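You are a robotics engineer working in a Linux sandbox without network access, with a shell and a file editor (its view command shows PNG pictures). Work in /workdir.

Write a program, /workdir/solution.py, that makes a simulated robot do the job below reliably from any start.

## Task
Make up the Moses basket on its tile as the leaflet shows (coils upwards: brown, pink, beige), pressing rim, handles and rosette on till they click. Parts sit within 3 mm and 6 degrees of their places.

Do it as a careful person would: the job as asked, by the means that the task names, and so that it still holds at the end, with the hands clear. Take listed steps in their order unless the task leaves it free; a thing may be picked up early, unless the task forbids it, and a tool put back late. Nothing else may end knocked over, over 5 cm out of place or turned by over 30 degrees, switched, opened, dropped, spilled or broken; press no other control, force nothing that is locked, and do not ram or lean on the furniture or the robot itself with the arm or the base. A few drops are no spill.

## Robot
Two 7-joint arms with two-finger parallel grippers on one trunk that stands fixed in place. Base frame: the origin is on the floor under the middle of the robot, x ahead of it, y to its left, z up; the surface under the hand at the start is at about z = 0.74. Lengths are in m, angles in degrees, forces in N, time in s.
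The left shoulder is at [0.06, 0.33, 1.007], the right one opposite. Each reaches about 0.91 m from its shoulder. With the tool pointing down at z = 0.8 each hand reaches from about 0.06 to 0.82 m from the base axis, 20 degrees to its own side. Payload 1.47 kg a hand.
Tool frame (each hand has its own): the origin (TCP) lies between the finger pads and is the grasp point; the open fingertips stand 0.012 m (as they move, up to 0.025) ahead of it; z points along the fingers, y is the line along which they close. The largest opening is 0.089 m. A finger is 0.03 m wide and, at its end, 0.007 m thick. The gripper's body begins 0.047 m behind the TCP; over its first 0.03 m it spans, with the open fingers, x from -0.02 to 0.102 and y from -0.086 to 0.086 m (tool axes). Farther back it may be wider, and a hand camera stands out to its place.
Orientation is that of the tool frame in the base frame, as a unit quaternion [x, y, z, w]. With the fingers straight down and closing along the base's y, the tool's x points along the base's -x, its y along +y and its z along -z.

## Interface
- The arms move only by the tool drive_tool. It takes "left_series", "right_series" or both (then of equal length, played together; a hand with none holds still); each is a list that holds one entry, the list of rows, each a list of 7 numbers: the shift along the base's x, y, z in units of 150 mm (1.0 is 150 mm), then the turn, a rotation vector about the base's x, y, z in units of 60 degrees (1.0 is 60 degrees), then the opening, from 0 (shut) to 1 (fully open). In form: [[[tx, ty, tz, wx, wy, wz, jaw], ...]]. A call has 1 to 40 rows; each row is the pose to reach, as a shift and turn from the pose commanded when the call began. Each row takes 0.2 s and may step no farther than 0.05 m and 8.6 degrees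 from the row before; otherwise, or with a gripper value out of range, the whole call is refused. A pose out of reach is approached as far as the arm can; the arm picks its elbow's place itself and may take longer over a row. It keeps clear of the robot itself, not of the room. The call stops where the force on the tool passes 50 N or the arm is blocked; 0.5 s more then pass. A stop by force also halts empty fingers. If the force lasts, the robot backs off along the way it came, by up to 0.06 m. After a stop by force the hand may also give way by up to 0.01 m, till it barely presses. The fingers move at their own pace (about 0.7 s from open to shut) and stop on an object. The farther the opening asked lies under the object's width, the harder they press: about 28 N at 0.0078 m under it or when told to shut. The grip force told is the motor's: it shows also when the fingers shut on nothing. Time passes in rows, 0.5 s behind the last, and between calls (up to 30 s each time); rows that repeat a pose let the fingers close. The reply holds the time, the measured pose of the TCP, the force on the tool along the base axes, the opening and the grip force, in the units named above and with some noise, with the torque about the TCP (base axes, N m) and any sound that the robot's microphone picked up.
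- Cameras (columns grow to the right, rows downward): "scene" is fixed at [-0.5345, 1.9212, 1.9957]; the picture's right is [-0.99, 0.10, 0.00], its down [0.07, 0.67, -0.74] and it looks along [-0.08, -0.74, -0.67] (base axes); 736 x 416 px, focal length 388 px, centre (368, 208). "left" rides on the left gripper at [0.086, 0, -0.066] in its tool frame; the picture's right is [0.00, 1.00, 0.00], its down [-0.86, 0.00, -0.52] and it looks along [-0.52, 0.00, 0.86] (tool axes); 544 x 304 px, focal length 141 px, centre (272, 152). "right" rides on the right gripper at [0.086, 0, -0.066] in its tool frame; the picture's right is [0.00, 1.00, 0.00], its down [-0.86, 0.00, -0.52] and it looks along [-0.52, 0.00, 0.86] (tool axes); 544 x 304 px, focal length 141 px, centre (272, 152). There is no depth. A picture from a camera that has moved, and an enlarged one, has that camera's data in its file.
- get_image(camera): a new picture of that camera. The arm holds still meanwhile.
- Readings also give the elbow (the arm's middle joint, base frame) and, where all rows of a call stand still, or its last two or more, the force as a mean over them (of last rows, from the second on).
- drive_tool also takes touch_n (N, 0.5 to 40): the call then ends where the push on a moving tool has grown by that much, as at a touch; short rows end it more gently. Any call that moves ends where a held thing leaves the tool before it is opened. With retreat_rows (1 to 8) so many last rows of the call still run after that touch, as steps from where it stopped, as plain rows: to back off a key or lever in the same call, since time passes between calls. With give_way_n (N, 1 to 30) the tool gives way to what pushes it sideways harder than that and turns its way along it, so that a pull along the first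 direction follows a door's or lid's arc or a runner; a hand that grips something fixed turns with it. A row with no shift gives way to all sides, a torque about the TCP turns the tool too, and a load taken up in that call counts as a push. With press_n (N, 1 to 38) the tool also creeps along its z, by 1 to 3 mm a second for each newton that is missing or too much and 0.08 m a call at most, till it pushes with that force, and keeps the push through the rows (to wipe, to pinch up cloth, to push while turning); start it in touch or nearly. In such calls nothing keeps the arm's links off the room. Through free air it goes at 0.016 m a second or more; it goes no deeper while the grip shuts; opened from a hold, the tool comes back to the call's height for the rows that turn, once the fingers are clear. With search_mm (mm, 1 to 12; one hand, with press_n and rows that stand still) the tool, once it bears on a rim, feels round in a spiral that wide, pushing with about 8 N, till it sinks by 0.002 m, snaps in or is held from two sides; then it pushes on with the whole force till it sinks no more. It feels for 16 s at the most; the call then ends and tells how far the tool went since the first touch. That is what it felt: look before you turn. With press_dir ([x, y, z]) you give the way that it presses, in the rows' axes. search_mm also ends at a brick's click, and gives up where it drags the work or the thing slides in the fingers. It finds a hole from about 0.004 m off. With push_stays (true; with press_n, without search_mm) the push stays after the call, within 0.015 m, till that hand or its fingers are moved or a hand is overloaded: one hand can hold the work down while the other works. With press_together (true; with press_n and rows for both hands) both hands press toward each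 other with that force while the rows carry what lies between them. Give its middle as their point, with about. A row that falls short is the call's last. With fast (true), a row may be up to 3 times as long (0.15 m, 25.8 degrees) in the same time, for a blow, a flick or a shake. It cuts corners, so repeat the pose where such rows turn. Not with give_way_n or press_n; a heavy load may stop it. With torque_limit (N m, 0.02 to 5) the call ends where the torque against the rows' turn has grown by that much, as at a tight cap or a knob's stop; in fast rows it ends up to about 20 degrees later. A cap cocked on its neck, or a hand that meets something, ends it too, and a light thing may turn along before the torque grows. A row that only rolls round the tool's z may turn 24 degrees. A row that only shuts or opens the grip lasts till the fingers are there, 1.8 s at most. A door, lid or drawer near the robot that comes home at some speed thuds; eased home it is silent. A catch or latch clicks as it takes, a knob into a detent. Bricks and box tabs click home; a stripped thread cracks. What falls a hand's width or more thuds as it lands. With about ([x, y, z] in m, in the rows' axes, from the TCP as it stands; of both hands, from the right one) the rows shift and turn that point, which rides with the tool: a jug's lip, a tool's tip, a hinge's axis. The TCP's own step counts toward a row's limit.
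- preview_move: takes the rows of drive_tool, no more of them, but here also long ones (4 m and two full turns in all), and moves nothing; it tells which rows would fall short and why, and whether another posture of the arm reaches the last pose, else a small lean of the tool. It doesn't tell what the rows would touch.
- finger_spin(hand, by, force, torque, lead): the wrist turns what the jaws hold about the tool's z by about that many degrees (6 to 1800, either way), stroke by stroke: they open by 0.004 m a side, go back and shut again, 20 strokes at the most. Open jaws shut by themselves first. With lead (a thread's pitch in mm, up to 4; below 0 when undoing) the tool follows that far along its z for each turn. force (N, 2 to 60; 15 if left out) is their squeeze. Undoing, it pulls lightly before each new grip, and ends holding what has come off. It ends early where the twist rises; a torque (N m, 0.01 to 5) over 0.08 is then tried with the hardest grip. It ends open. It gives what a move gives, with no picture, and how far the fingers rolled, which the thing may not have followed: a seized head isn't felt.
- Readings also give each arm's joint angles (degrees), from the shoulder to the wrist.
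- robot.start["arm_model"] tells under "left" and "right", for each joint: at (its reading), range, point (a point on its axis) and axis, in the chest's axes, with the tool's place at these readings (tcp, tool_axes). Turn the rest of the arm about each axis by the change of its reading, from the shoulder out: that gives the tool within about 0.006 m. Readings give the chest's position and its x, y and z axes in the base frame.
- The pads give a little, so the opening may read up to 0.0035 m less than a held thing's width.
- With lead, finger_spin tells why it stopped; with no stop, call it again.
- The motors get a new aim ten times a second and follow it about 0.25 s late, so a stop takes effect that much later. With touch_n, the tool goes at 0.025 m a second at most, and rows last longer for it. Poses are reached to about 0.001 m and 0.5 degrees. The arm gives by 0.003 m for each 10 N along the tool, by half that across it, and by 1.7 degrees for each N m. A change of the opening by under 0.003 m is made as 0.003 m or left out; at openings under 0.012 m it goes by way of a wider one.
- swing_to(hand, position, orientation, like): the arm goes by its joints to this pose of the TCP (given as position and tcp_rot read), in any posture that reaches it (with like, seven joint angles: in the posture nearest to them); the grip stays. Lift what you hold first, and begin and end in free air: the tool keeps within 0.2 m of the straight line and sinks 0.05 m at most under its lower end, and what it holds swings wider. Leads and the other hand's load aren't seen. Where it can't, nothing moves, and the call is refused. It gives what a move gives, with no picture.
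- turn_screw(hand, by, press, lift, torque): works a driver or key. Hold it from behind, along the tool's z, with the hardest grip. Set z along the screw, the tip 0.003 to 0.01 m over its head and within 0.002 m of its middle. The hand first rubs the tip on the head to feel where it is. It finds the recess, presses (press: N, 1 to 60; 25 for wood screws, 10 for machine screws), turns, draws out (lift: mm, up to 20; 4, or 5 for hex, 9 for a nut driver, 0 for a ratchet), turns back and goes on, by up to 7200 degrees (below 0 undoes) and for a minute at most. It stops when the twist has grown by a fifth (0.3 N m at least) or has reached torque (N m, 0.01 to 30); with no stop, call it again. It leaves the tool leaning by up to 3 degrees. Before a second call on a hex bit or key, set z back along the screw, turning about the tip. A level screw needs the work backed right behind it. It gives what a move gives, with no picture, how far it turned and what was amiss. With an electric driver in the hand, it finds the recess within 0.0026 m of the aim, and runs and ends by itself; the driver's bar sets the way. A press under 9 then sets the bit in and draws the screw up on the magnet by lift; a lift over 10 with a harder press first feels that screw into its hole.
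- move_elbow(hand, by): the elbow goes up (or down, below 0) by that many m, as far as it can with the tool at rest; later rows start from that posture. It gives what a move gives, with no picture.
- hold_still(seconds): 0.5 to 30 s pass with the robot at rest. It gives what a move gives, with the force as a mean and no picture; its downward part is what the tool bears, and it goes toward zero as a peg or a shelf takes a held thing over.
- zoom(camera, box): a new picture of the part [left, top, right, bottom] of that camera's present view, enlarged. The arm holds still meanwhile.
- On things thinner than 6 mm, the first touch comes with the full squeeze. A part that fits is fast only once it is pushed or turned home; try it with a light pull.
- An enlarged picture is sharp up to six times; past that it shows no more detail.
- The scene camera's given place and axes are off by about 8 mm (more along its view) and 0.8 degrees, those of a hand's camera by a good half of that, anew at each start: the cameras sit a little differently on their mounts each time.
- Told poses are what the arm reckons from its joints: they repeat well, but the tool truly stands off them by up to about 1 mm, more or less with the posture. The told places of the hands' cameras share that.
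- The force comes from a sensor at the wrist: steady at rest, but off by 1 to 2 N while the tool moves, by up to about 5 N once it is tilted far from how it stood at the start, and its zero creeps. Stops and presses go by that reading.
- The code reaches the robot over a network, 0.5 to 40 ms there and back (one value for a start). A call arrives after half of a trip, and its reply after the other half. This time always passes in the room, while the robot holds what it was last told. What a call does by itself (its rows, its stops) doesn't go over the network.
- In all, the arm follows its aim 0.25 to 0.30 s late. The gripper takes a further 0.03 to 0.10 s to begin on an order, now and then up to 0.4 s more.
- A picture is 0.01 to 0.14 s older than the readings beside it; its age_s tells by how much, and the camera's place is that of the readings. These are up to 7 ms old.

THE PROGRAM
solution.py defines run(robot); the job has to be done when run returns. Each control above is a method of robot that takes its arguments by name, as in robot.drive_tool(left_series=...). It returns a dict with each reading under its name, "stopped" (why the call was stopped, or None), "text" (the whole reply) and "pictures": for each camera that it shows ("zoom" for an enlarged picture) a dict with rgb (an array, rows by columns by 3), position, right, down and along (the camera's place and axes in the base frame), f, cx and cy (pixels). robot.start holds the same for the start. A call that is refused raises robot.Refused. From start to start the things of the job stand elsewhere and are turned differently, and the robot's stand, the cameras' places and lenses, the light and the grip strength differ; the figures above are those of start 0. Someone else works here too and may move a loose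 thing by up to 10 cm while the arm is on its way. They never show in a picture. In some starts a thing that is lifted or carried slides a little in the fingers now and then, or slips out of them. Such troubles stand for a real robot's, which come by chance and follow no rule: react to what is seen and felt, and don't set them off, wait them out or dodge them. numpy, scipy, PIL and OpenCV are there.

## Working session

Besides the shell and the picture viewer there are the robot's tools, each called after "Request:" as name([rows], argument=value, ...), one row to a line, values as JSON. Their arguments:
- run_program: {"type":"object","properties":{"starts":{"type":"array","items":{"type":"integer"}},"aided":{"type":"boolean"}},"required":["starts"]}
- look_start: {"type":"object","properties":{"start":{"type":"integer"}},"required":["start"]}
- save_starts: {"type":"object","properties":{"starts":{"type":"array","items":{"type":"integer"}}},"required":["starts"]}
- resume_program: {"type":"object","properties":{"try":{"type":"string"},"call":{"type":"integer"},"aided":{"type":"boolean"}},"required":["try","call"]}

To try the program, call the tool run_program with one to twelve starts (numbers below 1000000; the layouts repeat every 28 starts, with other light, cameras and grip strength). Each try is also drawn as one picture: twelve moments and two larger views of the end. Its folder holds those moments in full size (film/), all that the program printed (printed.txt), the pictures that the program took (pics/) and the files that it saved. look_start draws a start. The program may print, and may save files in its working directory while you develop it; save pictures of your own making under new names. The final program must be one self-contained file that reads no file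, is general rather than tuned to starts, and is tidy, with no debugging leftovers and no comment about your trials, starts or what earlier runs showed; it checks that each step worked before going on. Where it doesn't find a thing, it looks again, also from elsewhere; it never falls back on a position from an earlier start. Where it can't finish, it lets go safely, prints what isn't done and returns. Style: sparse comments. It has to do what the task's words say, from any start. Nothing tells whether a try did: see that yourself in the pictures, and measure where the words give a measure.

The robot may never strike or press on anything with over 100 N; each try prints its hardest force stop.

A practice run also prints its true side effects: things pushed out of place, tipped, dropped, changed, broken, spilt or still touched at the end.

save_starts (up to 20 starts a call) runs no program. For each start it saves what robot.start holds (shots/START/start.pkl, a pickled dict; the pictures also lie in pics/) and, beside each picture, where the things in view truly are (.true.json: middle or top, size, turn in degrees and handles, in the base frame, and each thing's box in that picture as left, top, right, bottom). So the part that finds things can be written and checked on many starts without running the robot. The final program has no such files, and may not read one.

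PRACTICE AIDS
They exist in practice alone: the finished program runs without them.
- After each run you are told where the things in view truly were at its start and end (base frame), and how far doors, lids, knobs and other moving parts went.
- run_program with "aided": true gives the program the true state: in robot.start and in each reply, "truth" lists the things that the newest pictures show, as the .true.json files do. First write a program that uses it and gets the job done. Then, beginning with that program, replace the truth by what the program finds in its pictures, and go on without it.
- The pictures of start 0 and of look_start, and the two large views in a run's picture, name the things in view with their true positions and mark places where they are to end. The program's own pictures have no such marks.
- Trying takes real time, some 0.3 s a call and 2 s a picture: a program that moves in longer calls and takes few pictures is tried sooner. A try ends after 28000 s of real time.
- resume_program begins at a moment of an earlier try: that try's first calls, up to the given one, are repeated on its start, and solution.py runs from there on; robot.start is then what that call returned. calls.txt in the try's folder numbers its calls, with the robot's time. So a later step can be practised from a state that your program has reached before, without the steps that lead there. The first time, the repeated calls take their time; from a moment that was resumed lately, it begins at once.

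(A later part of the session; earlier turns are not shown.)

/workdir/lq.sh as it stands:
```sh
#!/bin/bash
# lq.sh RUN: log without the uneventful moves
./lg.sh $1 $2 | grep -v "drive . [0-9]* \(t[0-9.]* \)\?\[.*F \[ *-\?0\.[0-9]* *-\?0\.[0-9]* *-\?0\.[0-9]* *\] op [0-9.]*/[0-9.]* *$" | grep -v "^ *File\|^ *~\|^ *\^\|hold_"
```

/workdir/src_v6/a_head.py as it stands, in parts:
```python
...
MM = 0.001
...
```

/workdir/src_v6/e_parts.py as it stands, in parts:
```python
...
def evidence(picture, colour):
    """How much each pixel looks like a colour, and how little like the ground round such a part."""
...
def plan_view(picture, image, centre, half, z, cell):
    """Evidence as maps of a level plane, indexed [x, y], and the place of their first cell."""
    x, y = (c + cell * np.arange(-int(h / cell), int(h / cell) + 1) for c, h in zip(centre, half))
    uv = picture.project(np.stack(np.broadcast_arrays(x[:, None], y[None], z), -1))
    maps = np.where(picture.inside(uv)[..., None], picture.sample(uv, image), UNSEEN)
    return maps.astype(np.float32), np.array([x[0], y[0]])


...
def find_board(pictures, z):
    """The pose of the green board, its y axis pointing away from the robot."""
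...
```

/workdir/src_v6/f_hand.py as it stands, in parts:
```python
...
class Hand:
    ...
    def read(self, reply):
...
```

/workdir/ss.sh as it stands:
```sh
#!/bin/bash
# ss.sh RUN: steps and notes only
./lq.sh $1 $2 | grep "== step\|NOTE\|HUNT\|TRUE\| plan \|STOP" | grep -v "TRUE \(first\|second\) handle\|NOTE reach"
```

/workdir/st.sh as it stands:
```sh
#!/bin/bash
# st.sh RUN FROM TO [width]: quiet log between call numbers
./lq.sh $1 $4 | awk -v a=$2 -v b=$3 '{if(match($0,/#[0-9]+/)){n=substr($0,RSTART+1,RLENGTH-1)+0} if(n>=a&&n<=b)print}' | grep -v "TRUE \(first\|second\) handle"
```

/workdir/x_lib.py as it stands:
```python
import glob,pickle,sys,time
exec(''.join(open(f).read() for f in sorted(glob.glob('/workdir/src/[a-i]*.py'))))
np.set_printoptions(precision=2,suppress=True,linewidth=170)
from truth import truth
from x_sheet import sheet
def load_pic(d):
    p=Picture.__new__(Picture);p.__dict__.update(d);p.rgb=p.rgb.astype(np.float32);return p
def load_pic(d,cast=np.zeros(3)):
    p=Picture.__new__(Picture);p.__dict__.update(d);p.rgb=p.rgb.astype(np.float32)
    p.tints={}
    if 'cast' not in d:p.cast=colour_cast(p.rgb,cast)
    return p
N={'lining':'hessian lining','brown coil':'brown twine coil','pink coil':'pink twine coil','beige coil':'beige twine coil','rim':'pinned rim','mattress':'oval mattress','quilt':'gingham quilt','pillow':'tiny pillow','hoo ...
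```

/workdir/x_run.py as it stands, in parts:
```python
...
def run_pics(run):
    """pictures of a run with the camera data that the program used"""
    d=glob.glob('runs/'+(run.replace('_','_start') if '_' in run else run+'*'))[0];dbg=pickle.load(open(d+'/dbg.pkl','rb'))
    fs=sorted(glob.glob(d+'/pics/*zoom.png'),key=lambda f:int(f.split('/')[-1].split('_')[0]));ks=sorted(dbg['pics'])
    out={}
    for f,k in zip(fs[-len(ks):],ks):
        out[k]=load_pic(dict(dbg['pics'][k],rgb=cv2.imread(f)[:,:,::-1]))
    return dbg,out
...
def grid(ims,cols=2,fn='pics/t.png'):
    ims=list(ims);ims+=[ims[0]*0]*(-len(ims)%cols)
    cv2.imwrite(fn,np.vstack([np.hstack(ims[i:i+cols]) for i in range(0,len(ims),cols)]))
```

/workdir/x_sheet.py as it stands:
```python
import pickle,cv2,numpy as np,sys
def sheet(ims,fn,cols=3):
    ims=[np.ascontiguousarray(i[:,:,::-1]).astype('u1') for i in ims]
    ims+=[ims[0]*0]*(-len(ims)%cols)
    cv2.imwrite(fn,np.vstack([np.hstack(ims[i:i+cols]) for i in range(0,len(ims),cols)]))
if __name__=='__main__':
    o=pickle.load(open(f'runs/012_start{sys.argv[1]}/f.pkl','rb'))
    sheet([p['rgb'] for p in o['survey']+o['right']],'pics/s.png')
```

Request:
run_program(starts=[35,52,54,34,49,36,38,41,53,28,37,30], aided=true)

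```text
start 35: the program ran to its end; ended at 1775 s after 940 calls; force stops 0; side effects: none; picture: runs/034_start35/film.png
truly, at the start (base frame, m): hessian lining middle [0.534, 0.272, 0.769], turned -73.0 degrees; brown twine coil middle [0.462, -0.227, 0.751], turned 180.0 degrees; pink twine coil middle [0.625, 0.195, 0.753], turned -90.0 degrees; beige twine coil middle [0.678, -0.204, 0.753], turned 70.0 degrees; oval mattress middle [0.72, 0.185, 0.758], turned 141.0 degrees; tiny pillow middle [0.664, 0.299, 0.754], turned -134.0 degrees; gingham quilt middle [0.757, -0.063, 0.753], turned -156.0 degrees; gingham hood middle [0.576, -0.284, 0.765], turned -25.0 degrees; pinned rim middle [0.701, 0.071, 0.756], turned 45.0 degrees; twine handle middle [0.364, 0.119, 0.743], turned 25.0 degrees; twine handle middle [0.47, -0.31, 0.749], turned 177.0 degrees; small marble tile middle [0.55, 0.02, 0.756], turned -90.0 degrees; green project board middle [0.635, 0.02, 0.747], turned -90.0 degrees
truly, at the end (base frame, m): hessian lining middle [0.549, 0.02, 0.778], turned -92.0 degrees; brown twine coil middle [0.549, 0.02, 0.768], turned 88.0 degrees; pink twine coil middle [0.549, 0.02, 0.777], turned 88.0 degrees; beige twine coil middle [0.549, 0.02, 0.786], turned -92.0 degrees; oval mattress middle [0.549, 0.02, 0.773], turned -91.0 degrees; tiny pillow middle [0.55, 0.047, 0.788], turned 89.0 degrees; gingham quilt middle [0.55, 0.012, 0.787], turned 88.0 degrees; gingham hood middle [0.55, 0.058, 0.815], turned -92.0 degrees; pinned rim middle [0.549, 0.02, 0.798], turned -92.0 degrees; twine handle middle [0.523, 0.021, 0.813], turned 88.0 degrees; twine handle middle [0.575, 0.019, 0.813], turned 88.0 degrees; ribbon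 rosette middle [0.547, -0.029, 0.805], turned -50.0 degrees

start 52: the program ran to its end; ended at 2832 s after 1270 calls; force stops 0; side effects: none; picture: runs/034_start52/film.png
truly, at the start (base frame, m): hessian lining middle [0.495, 0.079, 0.768], turned 75.0 degrees; brown twine coil middle [0.465, -0.402, 0.751], turned -72.0 degrees; pink twine coil middle [0.625, 0.045, 0.753], turned -90.0 degrees; beige twine coil middle [0.631, -0.313, 0.753], turned -75.0 degrees; oval mattress middle [0.717, 0.012, 0.758], turned 133.0 degrees; tiny pillow middle [0.778, 0.1, 0.754], turned 13.0 degrees; gingham quilt middle [0.75, -0.303, 0.753], turned -27.0 degrees; gingham hood middle [0.579, -0.427, 0.765], turned 86.0 degrees; pinned rim middle [0.702, -0.162, 0.756], turned 100.0 degrees; twine handle middle [0.527, 0.256, 0.752], turned 163.0 degrees; twine handle middle [0.478, -0.491, 0.751], turned 161.0 degrees; small marble tile middle [0.55, -0.13, 0.756], turned -90.0 degrees; green project board middle [0.635, -0.13, 0.747], turned -90.0 degrees
truly, at the end (base frame, m): hessian lining middle [0.55, -0.129, 0.778], turned 91.0 degrees; brown twine coil middle [0.55, -0.129, 0.768], turned -89.0 degrees; pink twine coil middle [0.551, -0.129, 0.777], turned 91.0 degrees; beige twine coil middle [0.55, -0.13, 0.786], turned 90.0 degrees; oval mattress middle [0.551, -0.128, 0.773], turned -90.0 degrees; tiny pillow middle [0.55, -0.101, 0.788], turned -90.0 degrees; gingham quilt middle [0.551, -0.139, 0.787], turned 90.0 degrees; gingham hood middle [0.55, -0.091, 0.815], turned -90.0 degrees; pinned rim middle [0.55, -0.129, 0.798], turned -89.0 degrees; twine handle middle [0.608, -0.128, 0.758], turned 147.0 degrees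; twine handle middle [0.478, -0.491, 0.751], turned 163.0 degrees
Not done: first handle, second handle, rosette - the first handle lay where it could not be gripped

start 54: the program ran to its end; ended at 1447 s after 839 calls; force stops 0; side effects: none; picture: runs/034_start54/film.png
truly, at the start (base frame, m): hessian lining middle [0.344, -0.003, 0.759], turned -84.0 degrees; brown twine coil middle [0.491, -0.426, 0.753], turned 100.0 degrees; pink twine coil middle [0.598, 0.036, 0.753], turned 129.0 degrees; beige twine coil middle [0.62, -0.305, 0.753], turned -90.0 degrees; oval mattress middle [0.744, -0.067, 0.758], turned 66.0 degrees; tiny pillow middle [0.735, 0.165, 0.754], turned 79.0 degrees; gingham quilt middle [0.716, -0.267, 0.753], turned -163.0 degrees; gingham hood middle [0.681, -0.468, 0.765], turned 120.0 degrees; pinned rim middle [0.691, -0.16, 0.756], turned 172.0 degrees; twine handle middle [0.497, 0.155, 0.752], turned 111.0 degrees; twine handle middle [0.396, -0.232, 0.743], turned 122.0 degrees; small marble tile middle [0.55, -0.13, 0.756], turned -90.0 degrees; green project board middle [0.635, -0.13, 0.747], turned -90.0 degrees
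truly, at the end (base frame, m): hessian lining middle [0.55, -0.13, 0.778], turned 89.0 degrees; brown twine coil middle [0.55, -0.13, 0.768], turned 89.0 degrees; pink twine coil middle [0.549, -0.13, 0.777], turned -90.0 degrees; beige twine coil middle [0.549, -0.13, 0.786], turned 90.0 degrees; oval mattress middle [0.549, -0.13, 0.773], turned -89.0 degrees; tiny pillow middle [0.55, -0.102, 0.788], turned -91.0 degrees; gingham quilt middle [0.55, -0.139, 0.787], turned 87.0 degrees; gingham hood middle [0.551, -0.092, 0.815], turned -92.0 degrees; pinned rim middle [0.55, -0.13, 0.798], turned -92.0 degrees; twine handle middle [0.576, -0.131, 0.813], turned 89.0 degrees; twine handle middle [0.524, -0.129, 0.813], turned 88.0 degrees; ribbon rosette middle [0.548, -0.179, 0.805], turned 158.0 degrees

start 34: the program ran to its end; ended at 1901 s after 1046 calls; force stops 0; side effects: none; picture: runs/034_start34/film.png
truly, at the start (base frame, m): hessian lining middle [0.504, 0.338, 0.766], turned -8.0 degrees; brown twine coil middle [0.496, -0.188, 0.75], turned -162.0 degrees; pink twine coil middle [0.756, 0.243, 0.753], turned -45.0 degrees; beige twine coil middle [0.674, -0.133, 0.753], turned 77.0 degrees; oval mattress middle [0.611, 0.209, 0.758], turned 89.0 degrees; tiny pillow middle [0.663, 0.369, 0.754], turned 160.0 degrees; gingham quilt middle [0.765, -0.179, 0.753], turned 56.0 degrees; gingham hood middle [0.714, -0.349, 0.765], turned 168.0 degrees; pinned rim middle [0.754, 0.031, 0.756], turned -94.0 degrees; twine handle middle [0.605, 0.29, 0.752], turned 104.0 degrees; twine handle middle [0.577, -0.182, 0.752], turned 124.0 degrees; small marble tile middle [0.6, 0.02, 0.756], turned -90.0 degrees; green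 project board middle [0.685, 0.02, 0.747], turned -90.0 degrees
truly, at the end (base frame, m): hessian lining middle [0.6, 0.021, 0.778], turned -91.0 degrees; brown twine coil middle [0.601, 0.021, 0.768], turned 89.0 degrees; pink twine coil middle [0.6, 0.02, 0.777], turned 89.0 degrees; beige twine coil middle [0.6, 0.02, 0.786], turned -91.0 degrees; oval mattress middle [0.601, 0.02, 0.773], turned -91.0 degrees; tiny pillow middle [0.602, 0.047, 0.788], turned -91.0 degrees; gingham quilt middle [0.602, 0.01, 0.787], turned 87.0 degrees; gingham hood middle [0.601, 0.059, 0.815], turned -91.0 degrees; pinned rim middle [0.6, 0.021, 0.798], turned -91.0 degrees; twine handle middle [0.574, 0.021, 0.813], turned 89.0 degrees; twine handle middle [0.626, 0.02, 0.813], turned 90.0 degrees; ribbon rosette middle [0.6, -0.028, 0.805], turned 70.0 degrees

start 49: the program ran to its end; ended at 2847 s after 1727 calls; force stops 0; side effects: none; picture: runs/034_start49/film.png
truly, at the start (base frame, m): hessian lining middle [0.471, 0.215, 0.768], turned -20.0 degrees; brown twine coil middle [0.499, -0.157, 0.753], turned 13.0 degrees; pink twine coil middle [0.653, 0.168, 0.753], turned -91.0 degrees; beige twine coil middle [0.716, -0.217, 0.753], turned -139.0 degrees; oval mattress middle [0.717, 0.067, 0.758], turned -167.0 degrees; tiny pillow middle [0.73, 0.295, 0.754], turned -139.0 degrees; gingham quilt middle [0.758, -0.019, 0.753], turned 68.0 degrees; gingham hood middle [0.656, -0.347, 0.765], turned -63.0 degrees; pinned rim middle [0.67, -0.03, 0.756], turned -90.0 degrees; twine handle middle [0.399, -0.008, 0.743], turned -48.0 degrees; wooden tray middle [0.64, 0.815, 0.755], turned -90.0 degrees; small marble tile middle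 [0.55, -0.03, 0.756], turned -90.0 degrees; green project board middle [0.635, -0.03, 0.747], turned -90.0 degrees
truly, at the end (base frame, m): hessian lining middle [0.55, -0.029, 0.778], turned -89.0 degrees; brown twine coil middle [0.55, -0.029, 0.768], turned -89.0 degrees; pink twine coil middle [0.551, -0.029, 0.777], turned 90.0 degrees; beige twine coil middle [0.55, -0.029, 0.786], turned 92.0 degrees; oval mattress middle [0.551, -0.029, 0.773], turned 92.0 degrees; tiny pillow middle [0.55, -0.002, 0.788], turned 92.0 degrees; gingham quilt middle [0.551, -0.038, 0.787], turned 91.0 degrees; gingham hood middle [0.549, 0.009, 0.815], turned -89.0 degrees; pinned rim middle [0.55, -0.029, 0.798], turned -88.0 degrees; twine handle middle [0.576, -0.029, 0.813], turned 92.0 degrees; twine handle middle [0.535, -0.04, 0.8], turned -113.0 degrees
Not done: second handle, rosette - the second handle was not found

start 36: the program ran to its end; ended at 1361 s after 798 calls; force stops 0; side effects: none; picture: runs/034_start36/film.png
truly, at the start (base frame, m): hessian lining middle [0.593, 0.168, 0.768], turned -7.0 degrees; brown twine coil middle [0.496, -0.392, 0.75], turned 134.0 degrees; pink twine coil middle [0.675, -0.005, 0.753], turned -90.0 degrees; beige twine coil middle [0.67, -0.355, 0.753], turned -90.0 degrees; oval mattress middle [0.81, -0.016, 0.758], turned -84.0 degrees; tiny pillow middle [0.691, 0.068, 0.754], turned 105.0 degrees; gingham quilt middle [0.743, -0.129, 0.753], turned 103.0 degrees; gingham hood middle [0.798, -0.412, 0.765], turned -85.0 degrees; pinned rim middle [0.779, -0.252, 0.756], turned -138.0 degrees; twine handle middle [0.395, 0.005, 0.743], turned 132.0 degrees; twine handle middle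 [0.454, -0.125, 0.743], turned 7.0 degrees; small marble tile middle [0.6, -0.18, 0.756], turned -90.0 degrees; green project board middle [0.685, -0.18, 0.747], turned -90.0 degrees
truly, at the end (base frame, m): hessian lining middle [0.6, -0.18, 0.778], turned -92.0 degrees; brown twine coil middle [0.6, -0.18, 0.768], turned -92.0 degrees; pink twine coil middle [0.6, -0.18, 0.777], turned 87.0 degrees; beige twine coil middle [0.6, -0.181, 0.786], turned 88.0 degrees; oval mattress middle [0.6, -0.181, 0.773], turned 87.0 degrees; tiny pillow middle [0.601, -0.153, 0.788], turned 89.0 degrees; gingham quilt middle [0.599, -0.19, 0.787], turned -93.0 degrees; gingham hood middle [0.602, -0.142, 0.815], turned -92.0 degrees; pinned rim middle [0.6, -0.18, 0.798], turned -93.0 degrees; twine handle middle [0.574, -0.179, 0.813], turned 87.0 degrees; twine handle middle [0.626, -0.182, 0.813], turned -93.0 degrees; ribbon rosette middle [0.598, -0.229, 0.805], turned 155.0 degrees

start 38: the program ran to its end; ended at 1751 s after 1074 calls; force stops 0; side effects: none; picture: runs/034_start38/film.png
truly, at the start (base frame, m): hessian lining middle [0.452, 0.178, 0.764], turned 103.0 degrees; brown twine coil middle [0.465, -0.19, 0.752], turned 46.0 degrees; pink twine coil middle [0.603, 0.13, 0.753], turned -146.0 degrees; beige twine coil middle [0.62, -0.205, 0.753], turned -90.0 degrees; oval mattress middle [0.719, 0.13, 0.758], turned 17.0 degrees; tiny pillow middle [0.752, 0.272, 0.754], turned 133.0 degrees; gingham quilt middle [0.751, -0.197, 0.753], turned 8.0 degrees; gingham hood middle [0.707, -0.306, 0.765], turned 63.0 degrees; pinned rim middle [0.704, -0.01, 0.756], turned -36.0 degrees; twine handle middle [0.495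, 0.083, 0.752], turned -178.0 degrees; twine handle middle [0.515, -0.276, 0.752], turned 17.0 degrees; small marble tile middle [0.55, -0.03, 0.756], turned -90.0 degrees; green project board middle [0.635, -0.03, 0.747], turned -90.0 degrees
truly, at the end (base frame, m): hessian lining middle [0.551, -0.031, 0.778], turned -91.0 degrees; brown twine coil middle [0.551, -0.031, 0.768], turned -91.0 degrees; pink twine coil middle [0.55, -0.031, 0.777], turned 89.0 degrees; beige twine coil middle [0.55, -0.031, 0.786], turned 89.0 degrees; oval mattress middle [0.551, -0.032, 0.773], turned -92.0 degrees; tiny pillow middle [0.552, -0.003, 0.788], turned -89.0 degrees; gingham quilt middle [0.551, -0.04, 0.787], turned -91.0 degrees; gingham hood middle [0.552, 0.007, 0.815], turned -91.0 degrees; pinned rim middle [0.551, -0.031, 0.798], turned -91.0 degrees; twine handle middle [0.577, -0.031, 0.813], turned 89.0 degrees; twine handle middle [0.525, -0.03, 0.813], turned 89.0 degrees; ribbon rosette middle [0.55, -0.08, 0.805], turned 112.0 degrees

start 41: the program ran to its end; ended at 2649 s after 1299 calls; force stops 0; side effects: none; picture: runs/034_start41/film.png
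truly, at the start (base frame, m): hessian lining middle [0.599, 0.284, 0.768], turned -177.0 degrees; brown twine coil middle [0.552, -0.222, 0.753], turned 42.0 degrees; pink twine coil middle [0.675, 0.095, 0.753], turned -90.0 degrees; beige twine coil middle [0.67, -0.255, 0.753], turned -90.0 degrees; oval mattress middle [0.758, 0.027, 0.758], turned -138.0 degrees; gingham quilt middle [0.709, -0.143, 0.753], turned -28.0 degrees; gingham hood middle [0.629, -0.355, 0.765], turned -104.0 degrees; pinned rim middle [0.797, -0.147, 0.756], turned -82.0 degrees; twine handle middle [0.41, -0.079, 0.743], turned -142.0 degrees; twine handle middle [0.526, -0.327, 0.75], turned -6.0 degrees; small marble tile middle [0.6, -0.08, 0.756], turned -90.0 degrees; green project board middle [0.685, -0.08, 0.747], turned -90.0 degrees
truly, at the end (base frame, m): hessian lining middle [0.6, 0.048, 0.768], turned 126.0 degrees; brown twine coil middle [0.6, 0.048, 0.758], turned -54.0 degrees; pink twine coil middle [0.599, 0.047, 0.767], turned 126.0 degrees; beige twine coil middle [0.6, 0.047, 0.776], turned 126.0 degrees; oval mattress middle [0.758, 0.027, 0.758], turned -138.0 degrees; gingham quilt middle [0.709, -0.143, 0.753], turned -28.0 degrees; gingham hood middle [0.629, -0.355, 0.765], turned -104.0 degrees; pinned rim middle [0.614, -0.076, 0.766], turned -90.0 degrees; twine handle middle [0.41, -0.079, 0.743], turned -142.0 degrees; twine handle middle [0.526, -0.327, 0.749], turned -8.0 degrees
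Not done: rim, mattress, quilt, pillow, hood, first handle, second handle, rosette - the rim was not found

start 53: the program ran to its end; ended at 124 s after 107 calls; force stops 0; side effects: none; picture: runs/034_start53/film.png
truly, at the start (base frame, m): hessian lining middle [0.549, 0.241, 0.768], turned -97.0 degrees; brown twine coil middle [0.48, -0.396, 0.753], turned 78.0 degrees; pink twine coil middle [0.581, 0.079, 0.753], turned -80.0 degrees; beige twine coil middle [0.721, -0.259, 0.753], turned -11.0 degrees; oval mattress middle [0.742, -0.001, 0.758], turned 167.0 degrees; tiny pillow middle [0.676, 0.205, 0.754], turned -159.0 degrees; gingham quilt middle [0.748, -0.127, 0.753], turned 124.0 degrees; gingham hood middle [0.709, -0.374, 0.765], turned 20.0 degrees; pinned rim middle [0.67, -0.13, 0.756], turned -90.0 degrees; twine handle middle [0.476, 0.106, 0.75], turned -4.0 degrees; twine handle middle [0.455, -0.163, 0.743], turned -42.0 degrees; small marble tile middle [0.55, -0.13, 0.756], turned -90.0 degrees; green project board middle [0.635, -0.13, 0.747], turned -90.0 degrees
truly, at the end (base frame, m): hessian lining middle [0.549, 0.241, 0.768], turned -97.0 degrees; brown twine coil middle [0.48, -0.396, 0.753], turned 78.0 degrees; pink twine coil middle [0.581, 0.079, 0.753], turned -80.0 degrees; beige twine coil middle [0.721, -0.259, 0.753], turned -11.0 degrees; oval mattress middle [0.742, -0.001, 0.758], turned 167.0 degrees; tiny pillow middle [0.676, 0.205, 0.754], turned -159.0 degrees; gingham quilt middle [0.748, -0.127, 0.753], turned 124.0 degrees; gingham hood middle [0.709, -0.374, 0.765], turned 20.0 degrees; pinned rim middle [0.67, -0.13, 0.756], turned -90.0 degrees; twine handle middle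 [0.476, 0.106, 0.75], turned -4.0 degrees; twine handle middle [0.455, -0.163, 0.743], turned -42.0 degrees; ribbon rosette middle [0.715, 0.197, 0.755], turned 139.0 degrees
Not done: lining, brown coil, pink coil, beige coil, rim, mattress, quilt, pillow, hood, first handle, second handle, rosette - the tile was not found

start 28: the program ran to its end; ended at 1367 s after 827 calls; force stops 0; side effects: none; picture: runs/034_start28/film.png
truly, at the start (base frame, m): hessian lining middle [0.445, 0.109, 0.765], turned -47.0 degrees; brown twine coil middle [0.484, -0.508, 0.75], turned 140.0 degrees; pink twine coil middle [0.614, 0.074, 0.753], turned 75.0 degrees; beige twine coil middle [0.62, -0.305, 0.753], turned -90.0 degrees; oval mattress middle [0.73, 0.018, 0.758], turned 96.0 degrees; tiny pillow middle [0.63, 0.17, 0.754], turned -70.0 degrees; gingham quilt middle [0.715, -0.332, 0.753], turned 136.0 degrees; gingham hood middle [0.633, -0.507, 0.765], turned 90.0 degrees; pinned rim middle [0.689, -0.08, 0.756], turned -179.0 degrees; twine handle middle [0.404, -0.081, 0.743], turned -174.0 degrees; twine handle middle [0.533, -0.283, 0.752], turned 96.0 degrees; small marble tile middle [0.55, -0.13, 0.756], turned -90.0 degrees; green project board middle [0.635, -0.13, 0.747], turned -90.0 degrees
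truly, at the end (base frame, m): hessian lining middle [0.55, -0.13, 0.778], turned 89.0 degrees; brown twine coil middle [0.549, -0.13, 0.768], turned 89.0 degrees; pink twine coil middle [0.549, -0.13, 0.777], turned -91.0 degrees; beige twine coil middle [0.55, -0.13, 0.786], turned 89.0 degrees; oval mattress middle [0.549, -0.13, 0.773], turned -91.0 degrees; tiny pillow middle [0.549, -0.102, 0.788], turned 90.0 degrees; gingham quilt middle [0.549, -0.139, 0.787], turned -91.0 degrees; gingham hood middle [0.55, -0.092, 0.815], turned -91.0 degrees; pinned rim middle [0.55, -0.13, 0.798], turned -91.0 degrees; twine handle middle [0.524, -0.13, 0.813], turned -91.0 degrees; twine handle middle [0.576, -0.13, 0.813], turned 90.0 degrees; ribbon rosette middle [0.549, -0.179, 0.805], turned -94.0 degrees

start 37: the program ran to its end; ended at 1357 s after 750 calls; force stops 0; side effects: none; picture: runs/034_start37/film.png
truly, at the start (base frame, m): hessian lining middle [0.485, 0.045, 0.768], turned -13.0 degrees; brown twine coil middle [0.313, -0.252, 0.744], turned -59.0 degrees; pink twine coil middle [0.682, 0.089, 0.753], turned 14.0 degrees; beige twine coil middle [0.63, -0.286, 0.753], turned 99.0 degrees; oval mattress middle [0.736, -0.018, 0.758], turned -149.0 degrees; tiny pillow middle [0.638, 0.176, 0.754], turned -55.0 degrees; gingham quilt middle [0.74, -0.174, 0.753], turned 140.0 degrees; gingham hood middle [0.626, -0.47, 0.765], turned 145.0 degrees; pinned rim middle [0.67, -0.13, 0.756], turned -90.0 degrees; twine handle middle [0.457, -0.054, 0.743], turned 146.0 degrees; twine handle middle [0.526, -0.264, 0.752], turned 41.0 degrees; small marble tile middle [0.55, -0.13, 0.756], turned -90.0 degrees; green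 project board middle [0.635, -0.13, 0.747], turned -90.0 degrees
truly, at the end (base frame, m): hessian lining middle [0.55, -0.129, 0.778], turned 90.0 degrees; pink twine coil middle [0.55, -0.128, 0.777], turned -89.0 degrees; beige twine coil middle [0.55, -0.129, 0.786], turned -89.0 degrees; oval mattress middle [0.551, -0.128, 0.773], turned 89.0 degrees; tiny pillow middle [0.55, -0.1, 0.788], turned 90.0 degrees; gingham quilt middle [0.55, -0.138, 0.787], turned -91.0 degrees; gingham hood middle [0.55, -0.091, 0.815], turned -90.0 degrees; pinned rim middle [0.55, -0.129, 0.798], turned -90.0 degrees; twine handle middle [0.524, -0.129, 0.813], turned 90.0 degrees; twine handle middle [0.576, -0.129, 0.813], turned 90.0 degrees; ribbon rosette middle [0.55, -0.178, 0.805], turned 36.0 degrees

start 30: the program ran to its end; ended at 1354 s after 814 calls; force stops 0; side effects: none; picture: runs/034_start30/film.png
truly, at the start (base frame, m): hessian lining middle [0.468, 0.182, 0.767], turned 83.0 degrees; brown twine coil middle [0.347, -0.369, 0.744], turned 64.0 degrees; pink twine coil middle [0.625, -0.005, 0.753], turned -90.0 degrees; beige twine coil middle [0.577, -0.404, 0.753], turned 140.0 degrees; oval mattress middle [0.746, -0.217, 0.758], turned 79.0 degrees; tiny pillow middle [0.7, 0.125, 0.754], turned -124.0 degrees; gingham quilt middle [0.738, -0.118, 0.753], turned 102.0 degrees; gingham hood middle [0.751, -0.427, 0.765], turned -52.0 degrees; pinned rim middle [0.67, -0.18, 0.756], turned -90.0 degrees; twine handle middle [0.543, -0.007, 0.752], turned 72.0 degrees; twine handle middle [0.43, -0.16, 0.743], turned 114.0 degrees; small marble tile middle [0.55, -0.18, 0.756], turned -90.0 degrees; green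 project board middle [0.635, -0.18, 0.747], turned -90.0 degrees
truly, at the end (base frame, m): hessian lining middle [0.55, -0.18, 0.778], turned -88.0 degrees; brown twine coil middle [0.55, -0.18, 0.768], turned -88.0 degrees; pink twine coil middle [0.551, -0.18, 0.777], turned 92.0 degrees; beige twine coil middle [0.551, -0.18, 0.786], turned -88.0 degrees; oval mattress middle [0.551, -0.181, 0.773], turned -88.0 degrees; tiny pillow middle [0.55, -0.154, 0.788], turned 92.0 degrees; gingham quilt middle [0.551, -0.19, 0.787], turned -89.0 degrees; gingham hood middle [0.549, -0.142, 0.815], turned -89.0 degrees; pinned rim middle [0.55, -0.18, 0.798], turned -88.0 degrees; twine handle middle [0.576, -0.179, 0.813], turned 91.0 degrees; twine handle middle [0.524, -0.181, 0.813], turned 91.0 degrees; ribbon rosette middle [0.552, -0.229, 0.805], turned -57.0 degrees
```

```bash
cd /workdir; cut -c1-220 runs/034_start53/log.txt | grep -v "^     #" | head -60
```

```text
  overview #0
   TRUE first handle [ 455. -163.  743.  -42.   97.]
  overview #35
  overview #70
VERDICT tile [ 550. -130.  756.  -90.    0.] | lining -371,-1,-11 y-7 t0; brown  266,-70,-15 y-12 t0; pink c -209,31,-24 y10 t0; beige  129,171,-33 y79 t0; rim 0,120,-42 y0 t0; mattre -129,192,-15 y77 t0; quilt -12,198,-
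END cpu 1 clock 124.3 calls 107
```

```bash
cd /workdir && ./ss.sh 034_41 | awk '/== step rim/{f=1} f' | head -50 | cut -c1-200
```

```text
== step rim #181
 plan rim (797.7 -146.0 749.5 y99.0 t0.0) ('right', 'pitch', -22, 'width 10.7', False)
 plan rim (796.9 -146.4 749.5 y-82.0 t0.1) ('right', 'pitch', -22, 'width 10.7', False)
 TRUE pinned rim [ 801. -145. 756. -87. 0.]
== step rim #196
 plan rim (700.0 -240.0 749.5 y-90.0 t0.0) ('right', 'pitch', 0.0, 'width 59.3', True)
 NOTE short -0.1 of 5.8 off [0.2 0.64] | true [-0. -0. 1.] y0 t0
 NOTE seated rim [-0.43 0.42 0. ] [ 0. 0.01 -0.15] 0.8433420365535248 0.8670212765957447 | true [ 0. -1. 1.] y0 t0
== step rim #226
 TRUE hessian lining [609. -79. 778. 90. 0.]
 TRUE brown twine coil [609. -79. 768. -90. 0.]
 TRUE beige twine coil [609. -79. 786. 90. 0.]
 TRUE pinned rim [610. -79. 799. -91. 0.]
 TRUE small marble tile [608. -80. 756. -90. 0.]
 #240 429.8s drive r 6 [587.8 -78.5 814. ] F [-0.7 0.5 3.3] op 47.3/1.2 STOP stopped in row 4 (right hand): the held thing left the tool; the commanded pose is now the me
 TRUE hessian lining [615. -78. 778. 90. 0.]
 TRUE brown twine coil [615. -78. 768. -91. 0.]
 TRUE beige twine coil [615. -78. 786. 89. 0.]
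 TRUE pinned rim [616. -77. 799. -91. 0.]
 TRUE small marble tile [615. -78. 756. -90. 0.]
 NOTE seated rim [-0.01 -0.38 -0. ] [ 0. -0. 0.27] 0.14666666666666667 0.164021164021164 | true [0. 0. 1.] y-1 t0
 NOTE TROUBLE the rim is not on its seat
== step rim #244
 HUNT rim (615.2 -77.5 792.8 y-91.0 t0.3) [615.24 -77.55 799.44] true [615. -78. 799. -91. 0.]
 plan rim (615.2 -77.5 792.8 y-91.0 t0.3) ('right', 'pitch', -12, 'width 10.7', False)
 TRUE hessian lining [616. -78. 779. 89. 2.]
 TRUE brown twine coil [615. -78. 769. -91. 2.]
 TRUE beige twine coil [616. -78. 787. 89. 2.]
 TRUE pinned rim [616. -78. 800. -92. 2.]
 TRUE hessian lining [616. -77. 794. 89. 1.]
 TRUE brown twine coil [616. -77. 784. -92. 1.]
 TRUE beige twine coil [616. -77. 802. 88. 1.]
 TRUE hessian lining [616. -77. 809. 88. 1.]
 TRUE brown twine coil [616. -77. 799. -92. 1.]
 TRUE beige twine coil [616. -77. 817. 88. 1.]
== step rim #268
 TRUE hessian lining [623. 67. 779. 116. 55.]
 TRUE brown twine coil [616. 62. 773. -64. 53.]
 TRUE pink twine coil [624. 66. 777. 116. 53.]
 TRUE beige twine coil [630. 70. 782. 116. 53.]
 TRUE hessian lining [622. 67. 781. 117. 53.]
 TRUE brown twine coil [615. 63. 774. -63. 52.]
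 TRUE pink twine coil [622. 67. 779. 117. 52.]
 TRUE beige twine coil [628. 71. 784. 117. 52.]
 TRUE pinned rim [636. 76. 793. -64. 53.]
 TRUE hessian lining [613. 60. 779. 116. 32.]
 TRUE brown twine coil [609. 57. 770. -64. 32.]
 TRUE pink twine coil [613. 60. 777. 116. 32.]
 TRUE beige twine coil [617. 62. 785. 116. 32.]
 TRUE pinned rim [622. 66. 796. -65. 32.]
```

```bash
cd /workdir && ./st.sh 034_41 226 244 | cut -c1-210; ls runs/034_start53 runs/034_start53/pics | head -20
```

```text
== step rim #226
 press_home rim #226
 #227 405.1s drive r 3 [598.8 -78.9 854.7] F [-0.2 1.3 -0.3] op 45.1/0.1 
 #228 407.1s drive r 7 [599. -78.8 837.4] F [-0.3 1.3 -0.2] op 45.1/0.1 
 #230 411.2s drive r 14 t3 [599.5 -78.7 829.6] F [-0.2 0.8 0.7] op 45.1/0.4 TOUCH@12 
 #231 413.0s drive r 6 [599.1 -78.7 829.6] F [0.2 0.7 3. ] op 45.1/0.0 
 #232 414.8s drive r 6 [599.3 -78.6 829.4] F [-0.9 0.1 5.8] op 45.6/0.0 
 #233 416.6s drive r 6 [599.1 -78.7 829.3] F [-0.2 0.9 8. ] op 46.1/1.7 
 #234 419.0s drive r 6 [598. -78.8 828.8] F [-2. 0.3 10.4] op 45.1/2.0 
 #235 420.8s drive r 6 [597.8 -78.9 828.6] F [-2.4 0.3 13.1] op 45.6/2.2 
 #236 422.6s drive r 6 [597.5 -78.8 828.1] F [-1.9 0.2 15.6] op 46.3/3.9 
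 #237 424.4s drive r 6 [597.2 -78.7 828. ] F [-1.1 0. 16.4] op 46.3/4.7 
 #238 426.2s drive r 6 [596.9 -78.6 827.7] F [-1. -0.4 19. ] op 47.3/6.8 
 #239 428.0s drive r 6 [596.6 -78.7 827.5] F [-0.6 0.5 21. ] op 47.5/8.1 
 TRUE hessian lining [609. -79. 778. 90. 0.]
 TRUE brown twine coil [609. -79. 768. -90. 0.]
 TRUE beige twine coil [609. -79. 786. 90. 0.]
 TRUE pinned rim [610. -79. 799. -91. 0.]
 TRUE small marble tile [608. -80. 756. -90. 0.]
 #240 429.8s drive r 6 [587.8 -78.5 814. ] F [-0.7 0.5 3.3] op 47.3/1.2 STOP stopped in row 4 (right hand): the held thing left the tool; the commanded pose is now the me
 TRUE hessian lining [615. -78. 778. 90. 0.]
 TRUE brown twine coil [615. -78. 768. -91. 0.]
 TRUE beige twine coil [615. -78. 786. 89. 0.]
 TRUE pinned rim [616. -77. 799. -91. 0.]
 TRUE small marble tile [615. -78. 756. -90. 0.]
 #241 431.6s drive r 6 [596.4 -77.4 815.3] F [-7.6 -0.3 7.7] op 48.5/5.0 
 #242 433.8s drive r 8 [599.7 -79. 852.6] F [-0.3 1.3 -0.4] op 44.9/0.1 
 #243 435.2s drive r 2 [599.3 -78.8 852.7] F [-0.3 1.4 -0.4] op 88.8/0.1 
 fit114 on_seat (598.7 -78.6 793.2 y-90.5 t0.0) d [-0.01 -0.38 -0. ] [ 0. -0. 0.27] q 0.15
 fit115 inspect (598.5 -79.7 791.7 y-90.5 t4.5) d [ 1.1 -0.21 -1.44] [ 4.45 -0.39 0.04] q 0.16
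 NOTE seated rim [-0.01 -0.38 -0. ] [ 0. -0. 0.27] 0.14666666666666667 0.164021164021164 | true [0. 0. 1.] y-1 t0
 NOTE TROUBLE the rim is not on its seat
== step rim #244
 hunt rim [599.1 -78.63 799.75] #244
runs/034_start53:
calls.txt
dbg.pkl
film
film.png
log.txt
pics
printed.txt
solution.py

runs/034_start53/pics:
000_left.json
000_left.png
000_right.json
000_right.png
000_scene.json
000_scene.png
009_zoom.json
009_zoom.png
012_zoom.json
```

```bash
cd /workdir && cat > /tmp/b.py <<'E'
import sys;sys.path.insert(0,'/workdir')
from x_run import *
import glob
print(open('/workdir/x_run.py').read())
E
python /tmp/b.py; ls runs/034_start53/pics | wc -l
```

```text
from x_lib import *
import json
def run_pics(run):
    """pictures of a run with the camera data that the program used"""
    d=glob.glob('runs/'+(run.replace('_','_start') if '_' in run else run+'*'))[0];dbg=pickle.load(open(d+'/dbg.pkl','rb'))
    fs=sorted(glob.glob(d+'/pics/*zoom.png'),key=lambda f:int(f.split('/')[-1].split('_')[0]));ks=sorted(dbg['pics'])
    out={}
    for f,k in zip(fs[-len(ks):],ks):
        out[k]=load_pic(dict(dbg['pics'][k],rgb=cv2.imread(f)[:,:,::-1]))
    return dbg,out
def overlay(items,p,scale=1.5):
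    im=cv2.resize(p.rgb[:,:,::-1].astype('u1'),None,fx=scale,fy=scale,interpolation=cv2.INTER_CUBIC)
    for i,(sh,T) in enumerate(items):
        m=match(sh,T,p,1*MM,items[:i]+items[i+1:])
        if m:
            for u in p.project(apply(T,m['points'])):cv2.circle(im,tuple(np.round((u+.5)*scale-.5).astype(int).tolist()),0,(0,255,255),-1)
    return im
def grid(ims,cols=2,fn='pics/t.png'):
    ims=list(ims);ims+=[ims[0]*0]*(-len(ims)%cols)
    cv2.imwrite(fn,np.vstack([np.hstack(ims[i:i+cols]) for i in range(0,len(ims),cols)]))

60
```

```bash
cd /workdir && cat > /tmp/b.py <<'E'
import sys;sys.path.insert(0,'/workdir')
from x_run import *
d,P=run_pics('034_53');ks=sorted(P)
print(ks)
pics=[P[k] for k in ks[:9]]
for p in pics:print(p.cast.round(3),p.camera[:3,3].round(3))
grid([cv2.resize(p.rgb[:,:,::-1].astype('u1'),None,fx=.7,fy=.7) for p in pics],3)
cell, green = 3 * MM, 0.0
for picture in pics:
    maps, corner = plan_view(picture, evidence(picture, 'green'), (0.6, 0.0), (0.4, 0.8), .75, cell)
    green = np.maximum(green, maps[..., 0])
cv2.imwrite('pics/t2.png',cv2.resize((green*255).astype('u1'),None,fx=2,fy=2))
print(find_board(pics,.75))
E
python /tmp/b.py
```

```text
[7, 10, 13, 20, 23, 26, 29, 32, 35, 42, 45, 48, 55, 58, 61, 64, 67, 70, 77, 80, 83, 90, 93, 96, 99, 102, 105]
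[0. 0. 0.] [0.38 0.31 1.08]
[ 0.   -0.04  0.04] [0.56 0.31 1.08]
[ 0.   -0.04  0.04] [0.73 0.31 1.08]
[0. 0. 0.] [ 0.73 -0.41  1.08]
[0. 0. 0.] [ 0.56 -0.41  1.08]
[0. 0. 0.] [ 0.38 -0.41  1.08]
[0. 0. 0.] [ 0.38 -0.06  1.08]
[0. 0. 0.] [ 0.56 -0.06  1.08]
[0. 0. 0.] [ 0.73 -0.06  1.08]
None
```

View /workdir/pics/t.png

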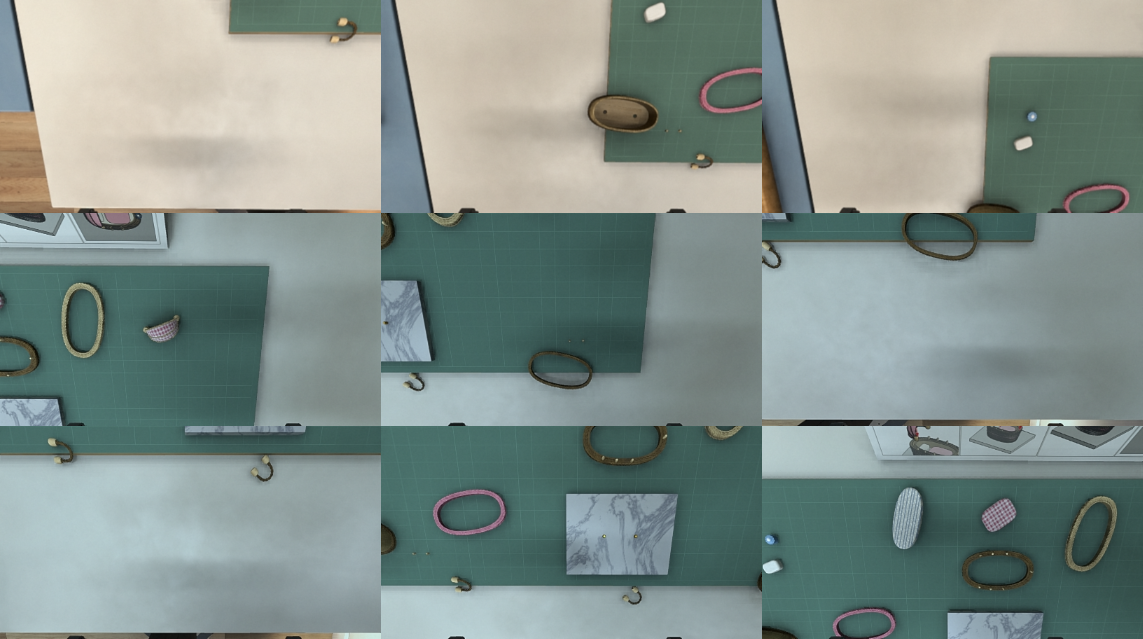

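View /workdir/pics/t2.png

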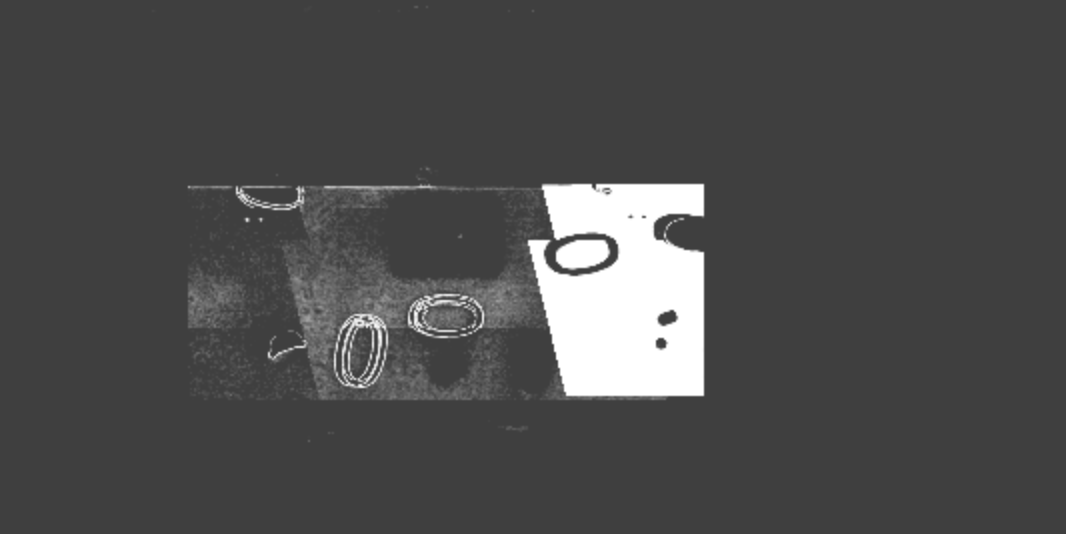

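Request:
save_starts(starts=[1000,1001,1002,1003,1004,1005,1006,1007,1008,1009,1010,1011,1012,1013,1014,1015,1016,1017,1018,1019])

```text
shots/1000: start.pkl, pics/000_scene.true.json, pics/000_right.true.json, pics/000_left.true.json
shots/1001: start.pkl, pics/000_scene.true.json, pics/000_right.true.json, pics/000_left.true.json
shots/1002: start.pkl, pics/000_scene.true.json, pics/000_right.true.json, pics/000_left.true.json
shots/1003: start.pkl, pics/000_scene.true.json, pics/000_right.true.json, pics/000_left.true.json
shots/1004: start.pkl, pics/000_scene.true.json, pics/000_right.true.json, pics/000_left.true.json
shots/1005: start.pkl, pics/000_scene.true.json, pics/000_right.true.json, pics/000_left.true.json
shots/1006: start.pkl, pics/000_scene.true.json, pics/000_right.true.json, pics/000_left.true.json
shots/1007: start.pkl, pics/000_scene.true.json, pics/000_right.true.json, pics/000_left.true.json
shots/1008: start.pkl, pics/000_scene.true.json, pics/000_right.true.json, pics/000_left.true.json
shots/1009: start.pkl, pics/000_scene.true.json, pics/000_right.true.json, pics/000_left.true.json
shots/1010: start.pkl, pics/000_scene.true.json, pics/000_right.true.json, pics/000_left.true.json
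shots/1011: start.pkl, pics/000_scene.true.json, pics/000_right.true.json, pics/000_left.true.json
shots/1012: start.pkl, pics/000_scene.true.json, pics/000_right.true.json, pics/000_left.true.json
shots/1013: start.pkl, pics/000_scene.true.json, pics/000_right.true.json, pics/000_left.true.json
shots/1014: start.pkl, pics/000_scene.true.json, pics/000_right.true.json, pics/000_left.true.json
shots/1015: start.pkl, pics/000_scene.true.json, pics/000_right.true.json, pics/000_left.true.json
shots/1016: start.pkl, pics/000_scene.true.json, pics/000_right.true.json, pics/000_left.true.json
shots/1017: start.pkl, pics/000_scene.true.json, pics/000_right.true.json, pics/000_left.true.json
shots/1018: start.pkl, pics/000_scene.true.json, pics/000_right.true.json, pics/000_left.true.json
shots/1019: start.pkl, pics/000_scene.true.json, pics/000_right.true.json, pics/000_left.true.json
```

Request:
save_starts(starts=[1020,1021,1022,1023,1024,1025,1026,1027,1028,1029,1030,1031,1032,1033,1034,1035,1036,1037,1038,1039])

```text
shots/1020: start.pkl, pics/000_scene.true.json, pics/000_right.true.json, pics/000_left.true.json
shots/1021: start.pkl, pics/000_scene.true.json, pics/000_right.true.json, pics/000_left.true.json
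shots/1022: start.pkl, pics/000_scene.true.json, pics/000_right.true.json, pics/000_left.true.json
shots/1023: start.pkl, pics/000_scene.true.json, pics/000_right.true.json, pics/000_left.true.json
shots/1024: start.pkl, pics/000_scene.true.json, pics/000_right.true.json, pics/000_left.true.json
shots/1025: start.pkl, pics/000_scene.true.json, pics/000_right.true.json, pics/000_left.true.json
shots/1026: start.pkl, pics/000_scene.true.json, pics/000_right.true.json, pics/000_left.true.json
shots/1027: start.pkl, pics/000_scene.true.json, pics/000_right.true.json, pics/000_left.true.json
shots/1028: start.pkl, pics/000_scene.true.json, pics/000_right.true.json, pics/000_left.true.json
shots/1029: start.pkl, pics/000_scene.true.json, pics/000_right.true.json, pics/000_left.true.json
shots/1030: start.pkl, pics/000_scene.true.json, pics/000_right.true.json, pics/000_left.true.json
shots/1031: start.pkl, pics/000_scene.true.json, pics/000_right.true.json, pics/000_left.true.json
shots/1032: start.pkl, pics/000_scene.true.json, pics/000_right.true.json, pics/000_left.true.json
shots/1033: start.pkl, pics/000_scene.true.json, pics/000_right.true.json, pics/000_left.true.json
shots/1034: start.pkl, pics/000_scene.true.json, pics/000_right.true.json, pics/000_left.true.json
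shots/1035: start.pkl, pics/000_scene.true.json, pics/000_right.true.json, pics/000_left.true.json
shots/1036: start.pkl, pics/000_scene.true.json, pics/000_right.true.json, pics/000_left.true.json
shots/1037: start.pkl, pics/000_scene.true.json, pics/000_right.true.json, pics/000_left.true.json
shots/1038: start.pkl, pics/000_scene.true.json, pics/000_right.true.json, pics/000_left.true.json
shots/1039: start.pkl, pics/000_scene.true.json, pics/000_right.true.json, pics/000_left.true.json
```

Request:
save_starts(starts=[1040,1041,1042,1043,1044,1045,1046,1047,1048,1049,1050,1051,1052,1053,1054,1055,1056,1057,1058,1059])

```text
shots/1040: start.pkl, pics/000_scene.true.json, pics/000_right.true.json, pics/000_left.true.json
shots/1041: start.pkl, pics/000_scene.true.json, pics/000_right.true.json, pics/000_left.true.json
shots/1042: start.pkl, pics/000_scene.true.json, pics/000_right.true.json, pics/000_left.true.json
shots/1043: start.pkl, pics/000_scene.true.json, pics/000_right.true.json, pics/000_left.true.json
shots/1044: start.pkl, pics/000_scene.true.json, pics/000_right.true.json, pics/000_left.true.json
shots/1045: start.pkl, pics/000_scene.true.json, pics/000_right.true.json, pics/000_left.true.json
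shots/1046: start.pkl, pics/000_scene.true.json, pics/000_right.true.json, pics/000_left.true.json
shots/1047: start.pkl, pics/000_scene.true.json, pics/000_right.true.json, pics/000_left.true.json
shots/1048: start.pkl, pics/000_scene.true.json, pics/000_right.true.json, pics/000_left.true.json
shots/1049: start.pkl, pics/000_scene.true.json, pics/000_right.true.json, pics/000_left.true.json
shots/1050: start.pkl, pics/000_scene.true.json, pics/000_right.true.json, pics/000_left.true.json
shots/1051: start.pkl, pics/000_scene.true.json, pics/000_right.true.json, pics/000_left.true.json
shots/1052: start.pkl, pics/000_scene.true.json, pics/000_right.true.json, pics/000_left.true.json
shots/1053: start.pkl, pics/000_scene.true.json, pics/000_right.true.json, pics/000_left.true.json
shots/1054: start.pkl, pics/000_scene.true.json, pics/000_right.true.json, pics/000_left.true.json
shots/1055: start.pkl, pics/000_scene.true.json, pics/000_right.true.json, pics/000_left.true.json
shots/1056: start.pkl, pics/000_scene.true.json, pics/000_right.true.json, pics/000_left.true.json
shots/1057: start.pkl, pics/000_scene.true.json, pics/000_right.true.json, pics/000_left.true.json
shots/1058: start.pkl, pics/000_scene.true.json, pics/000_right.true.json, pics/000_left.true.json
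shots/1059: start.pkl, pics/000_scene.true.json, pics/000_right.true.json, pics/000_left.true.json
```

```bash
cd /workdir && cat truth.py x_lib.py | head -70; ls shots | wc -l; ls shots/1000 shots/1000/pics
```

```text
import json,glob
def truth(s):
    d={}
    for c in ('scene','left','right'):
        for t in json.load(open(f'shots/{s}/pics/000_{c}.true.json'))['things']:
            k=t['name']
            if k=='twine handle':
                k+=' %.3f %.3f'%tuple(t['centre'][:2])
            d[k]=t
    return d
if __name__=='__main__':
    import collections,pickle
    by=collections.defaultdict(list)
    for s in range(28):
        for k,t in truth(s).items(): by[t['name']].append((s,t))
    for n,l in by.items():
        print(n,len(l))
        for s,t in l: print('  ',s,t['centre'],t['size'] if s==l[0][0] or t['size']!=l[0][1]['size'] else '',t['yaw'],t['tilt'],t['foot_top_z'],{k:v for k,v in t.items() if k not in('name','centre','size','yaw','tilt','foot_top_z','box')} or '')
import glob,pickle,sys,time
exec(''.join(open(f).read() for f in sorted(glob.glob('/workdir/src/[a-i]*.py'))))
np.set_printoptions(precision=2,suppress=True,linewidth=170)
from truth import truth
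from x_sheet import sheet
def load_pic(d):
    p=Picture.__new__(Picture);p.__dict__.update(d);p.rgb=p.rgb.astype(np.float32);return p
def load_pic(d,cast=np.zeros(3)):
    p=Picture.__new__(Picture);p.__dict__.update(d);p.rgb=p.rgb.astype(np.float32)
    p.tints={}
    if 'cast' not in d:p.cast=colour_cast(p.rgb,cast)
    return p
N={'lining':'hessian lining','brown coil':'brown twine coil','pink coil':'pink twine coil','beige coil':'beige twine coil','rim':'pinned rim','mattress':'oval mattress','quilt':'gingham quilt','pillow':'tiny pillow','hood':'gingham hood','first handle':'twine handle','second handle':'twine handle','rosette':'ribbon rosette'}
88
shots/1000:
pics
start.pkl

shots/1000/pics:
000_left.json
000_left.png
000_left.true.json
000_right.json
000_right.png
000_right.true.json
000_scene.json
000_scene.png
000_scene.true.json
```

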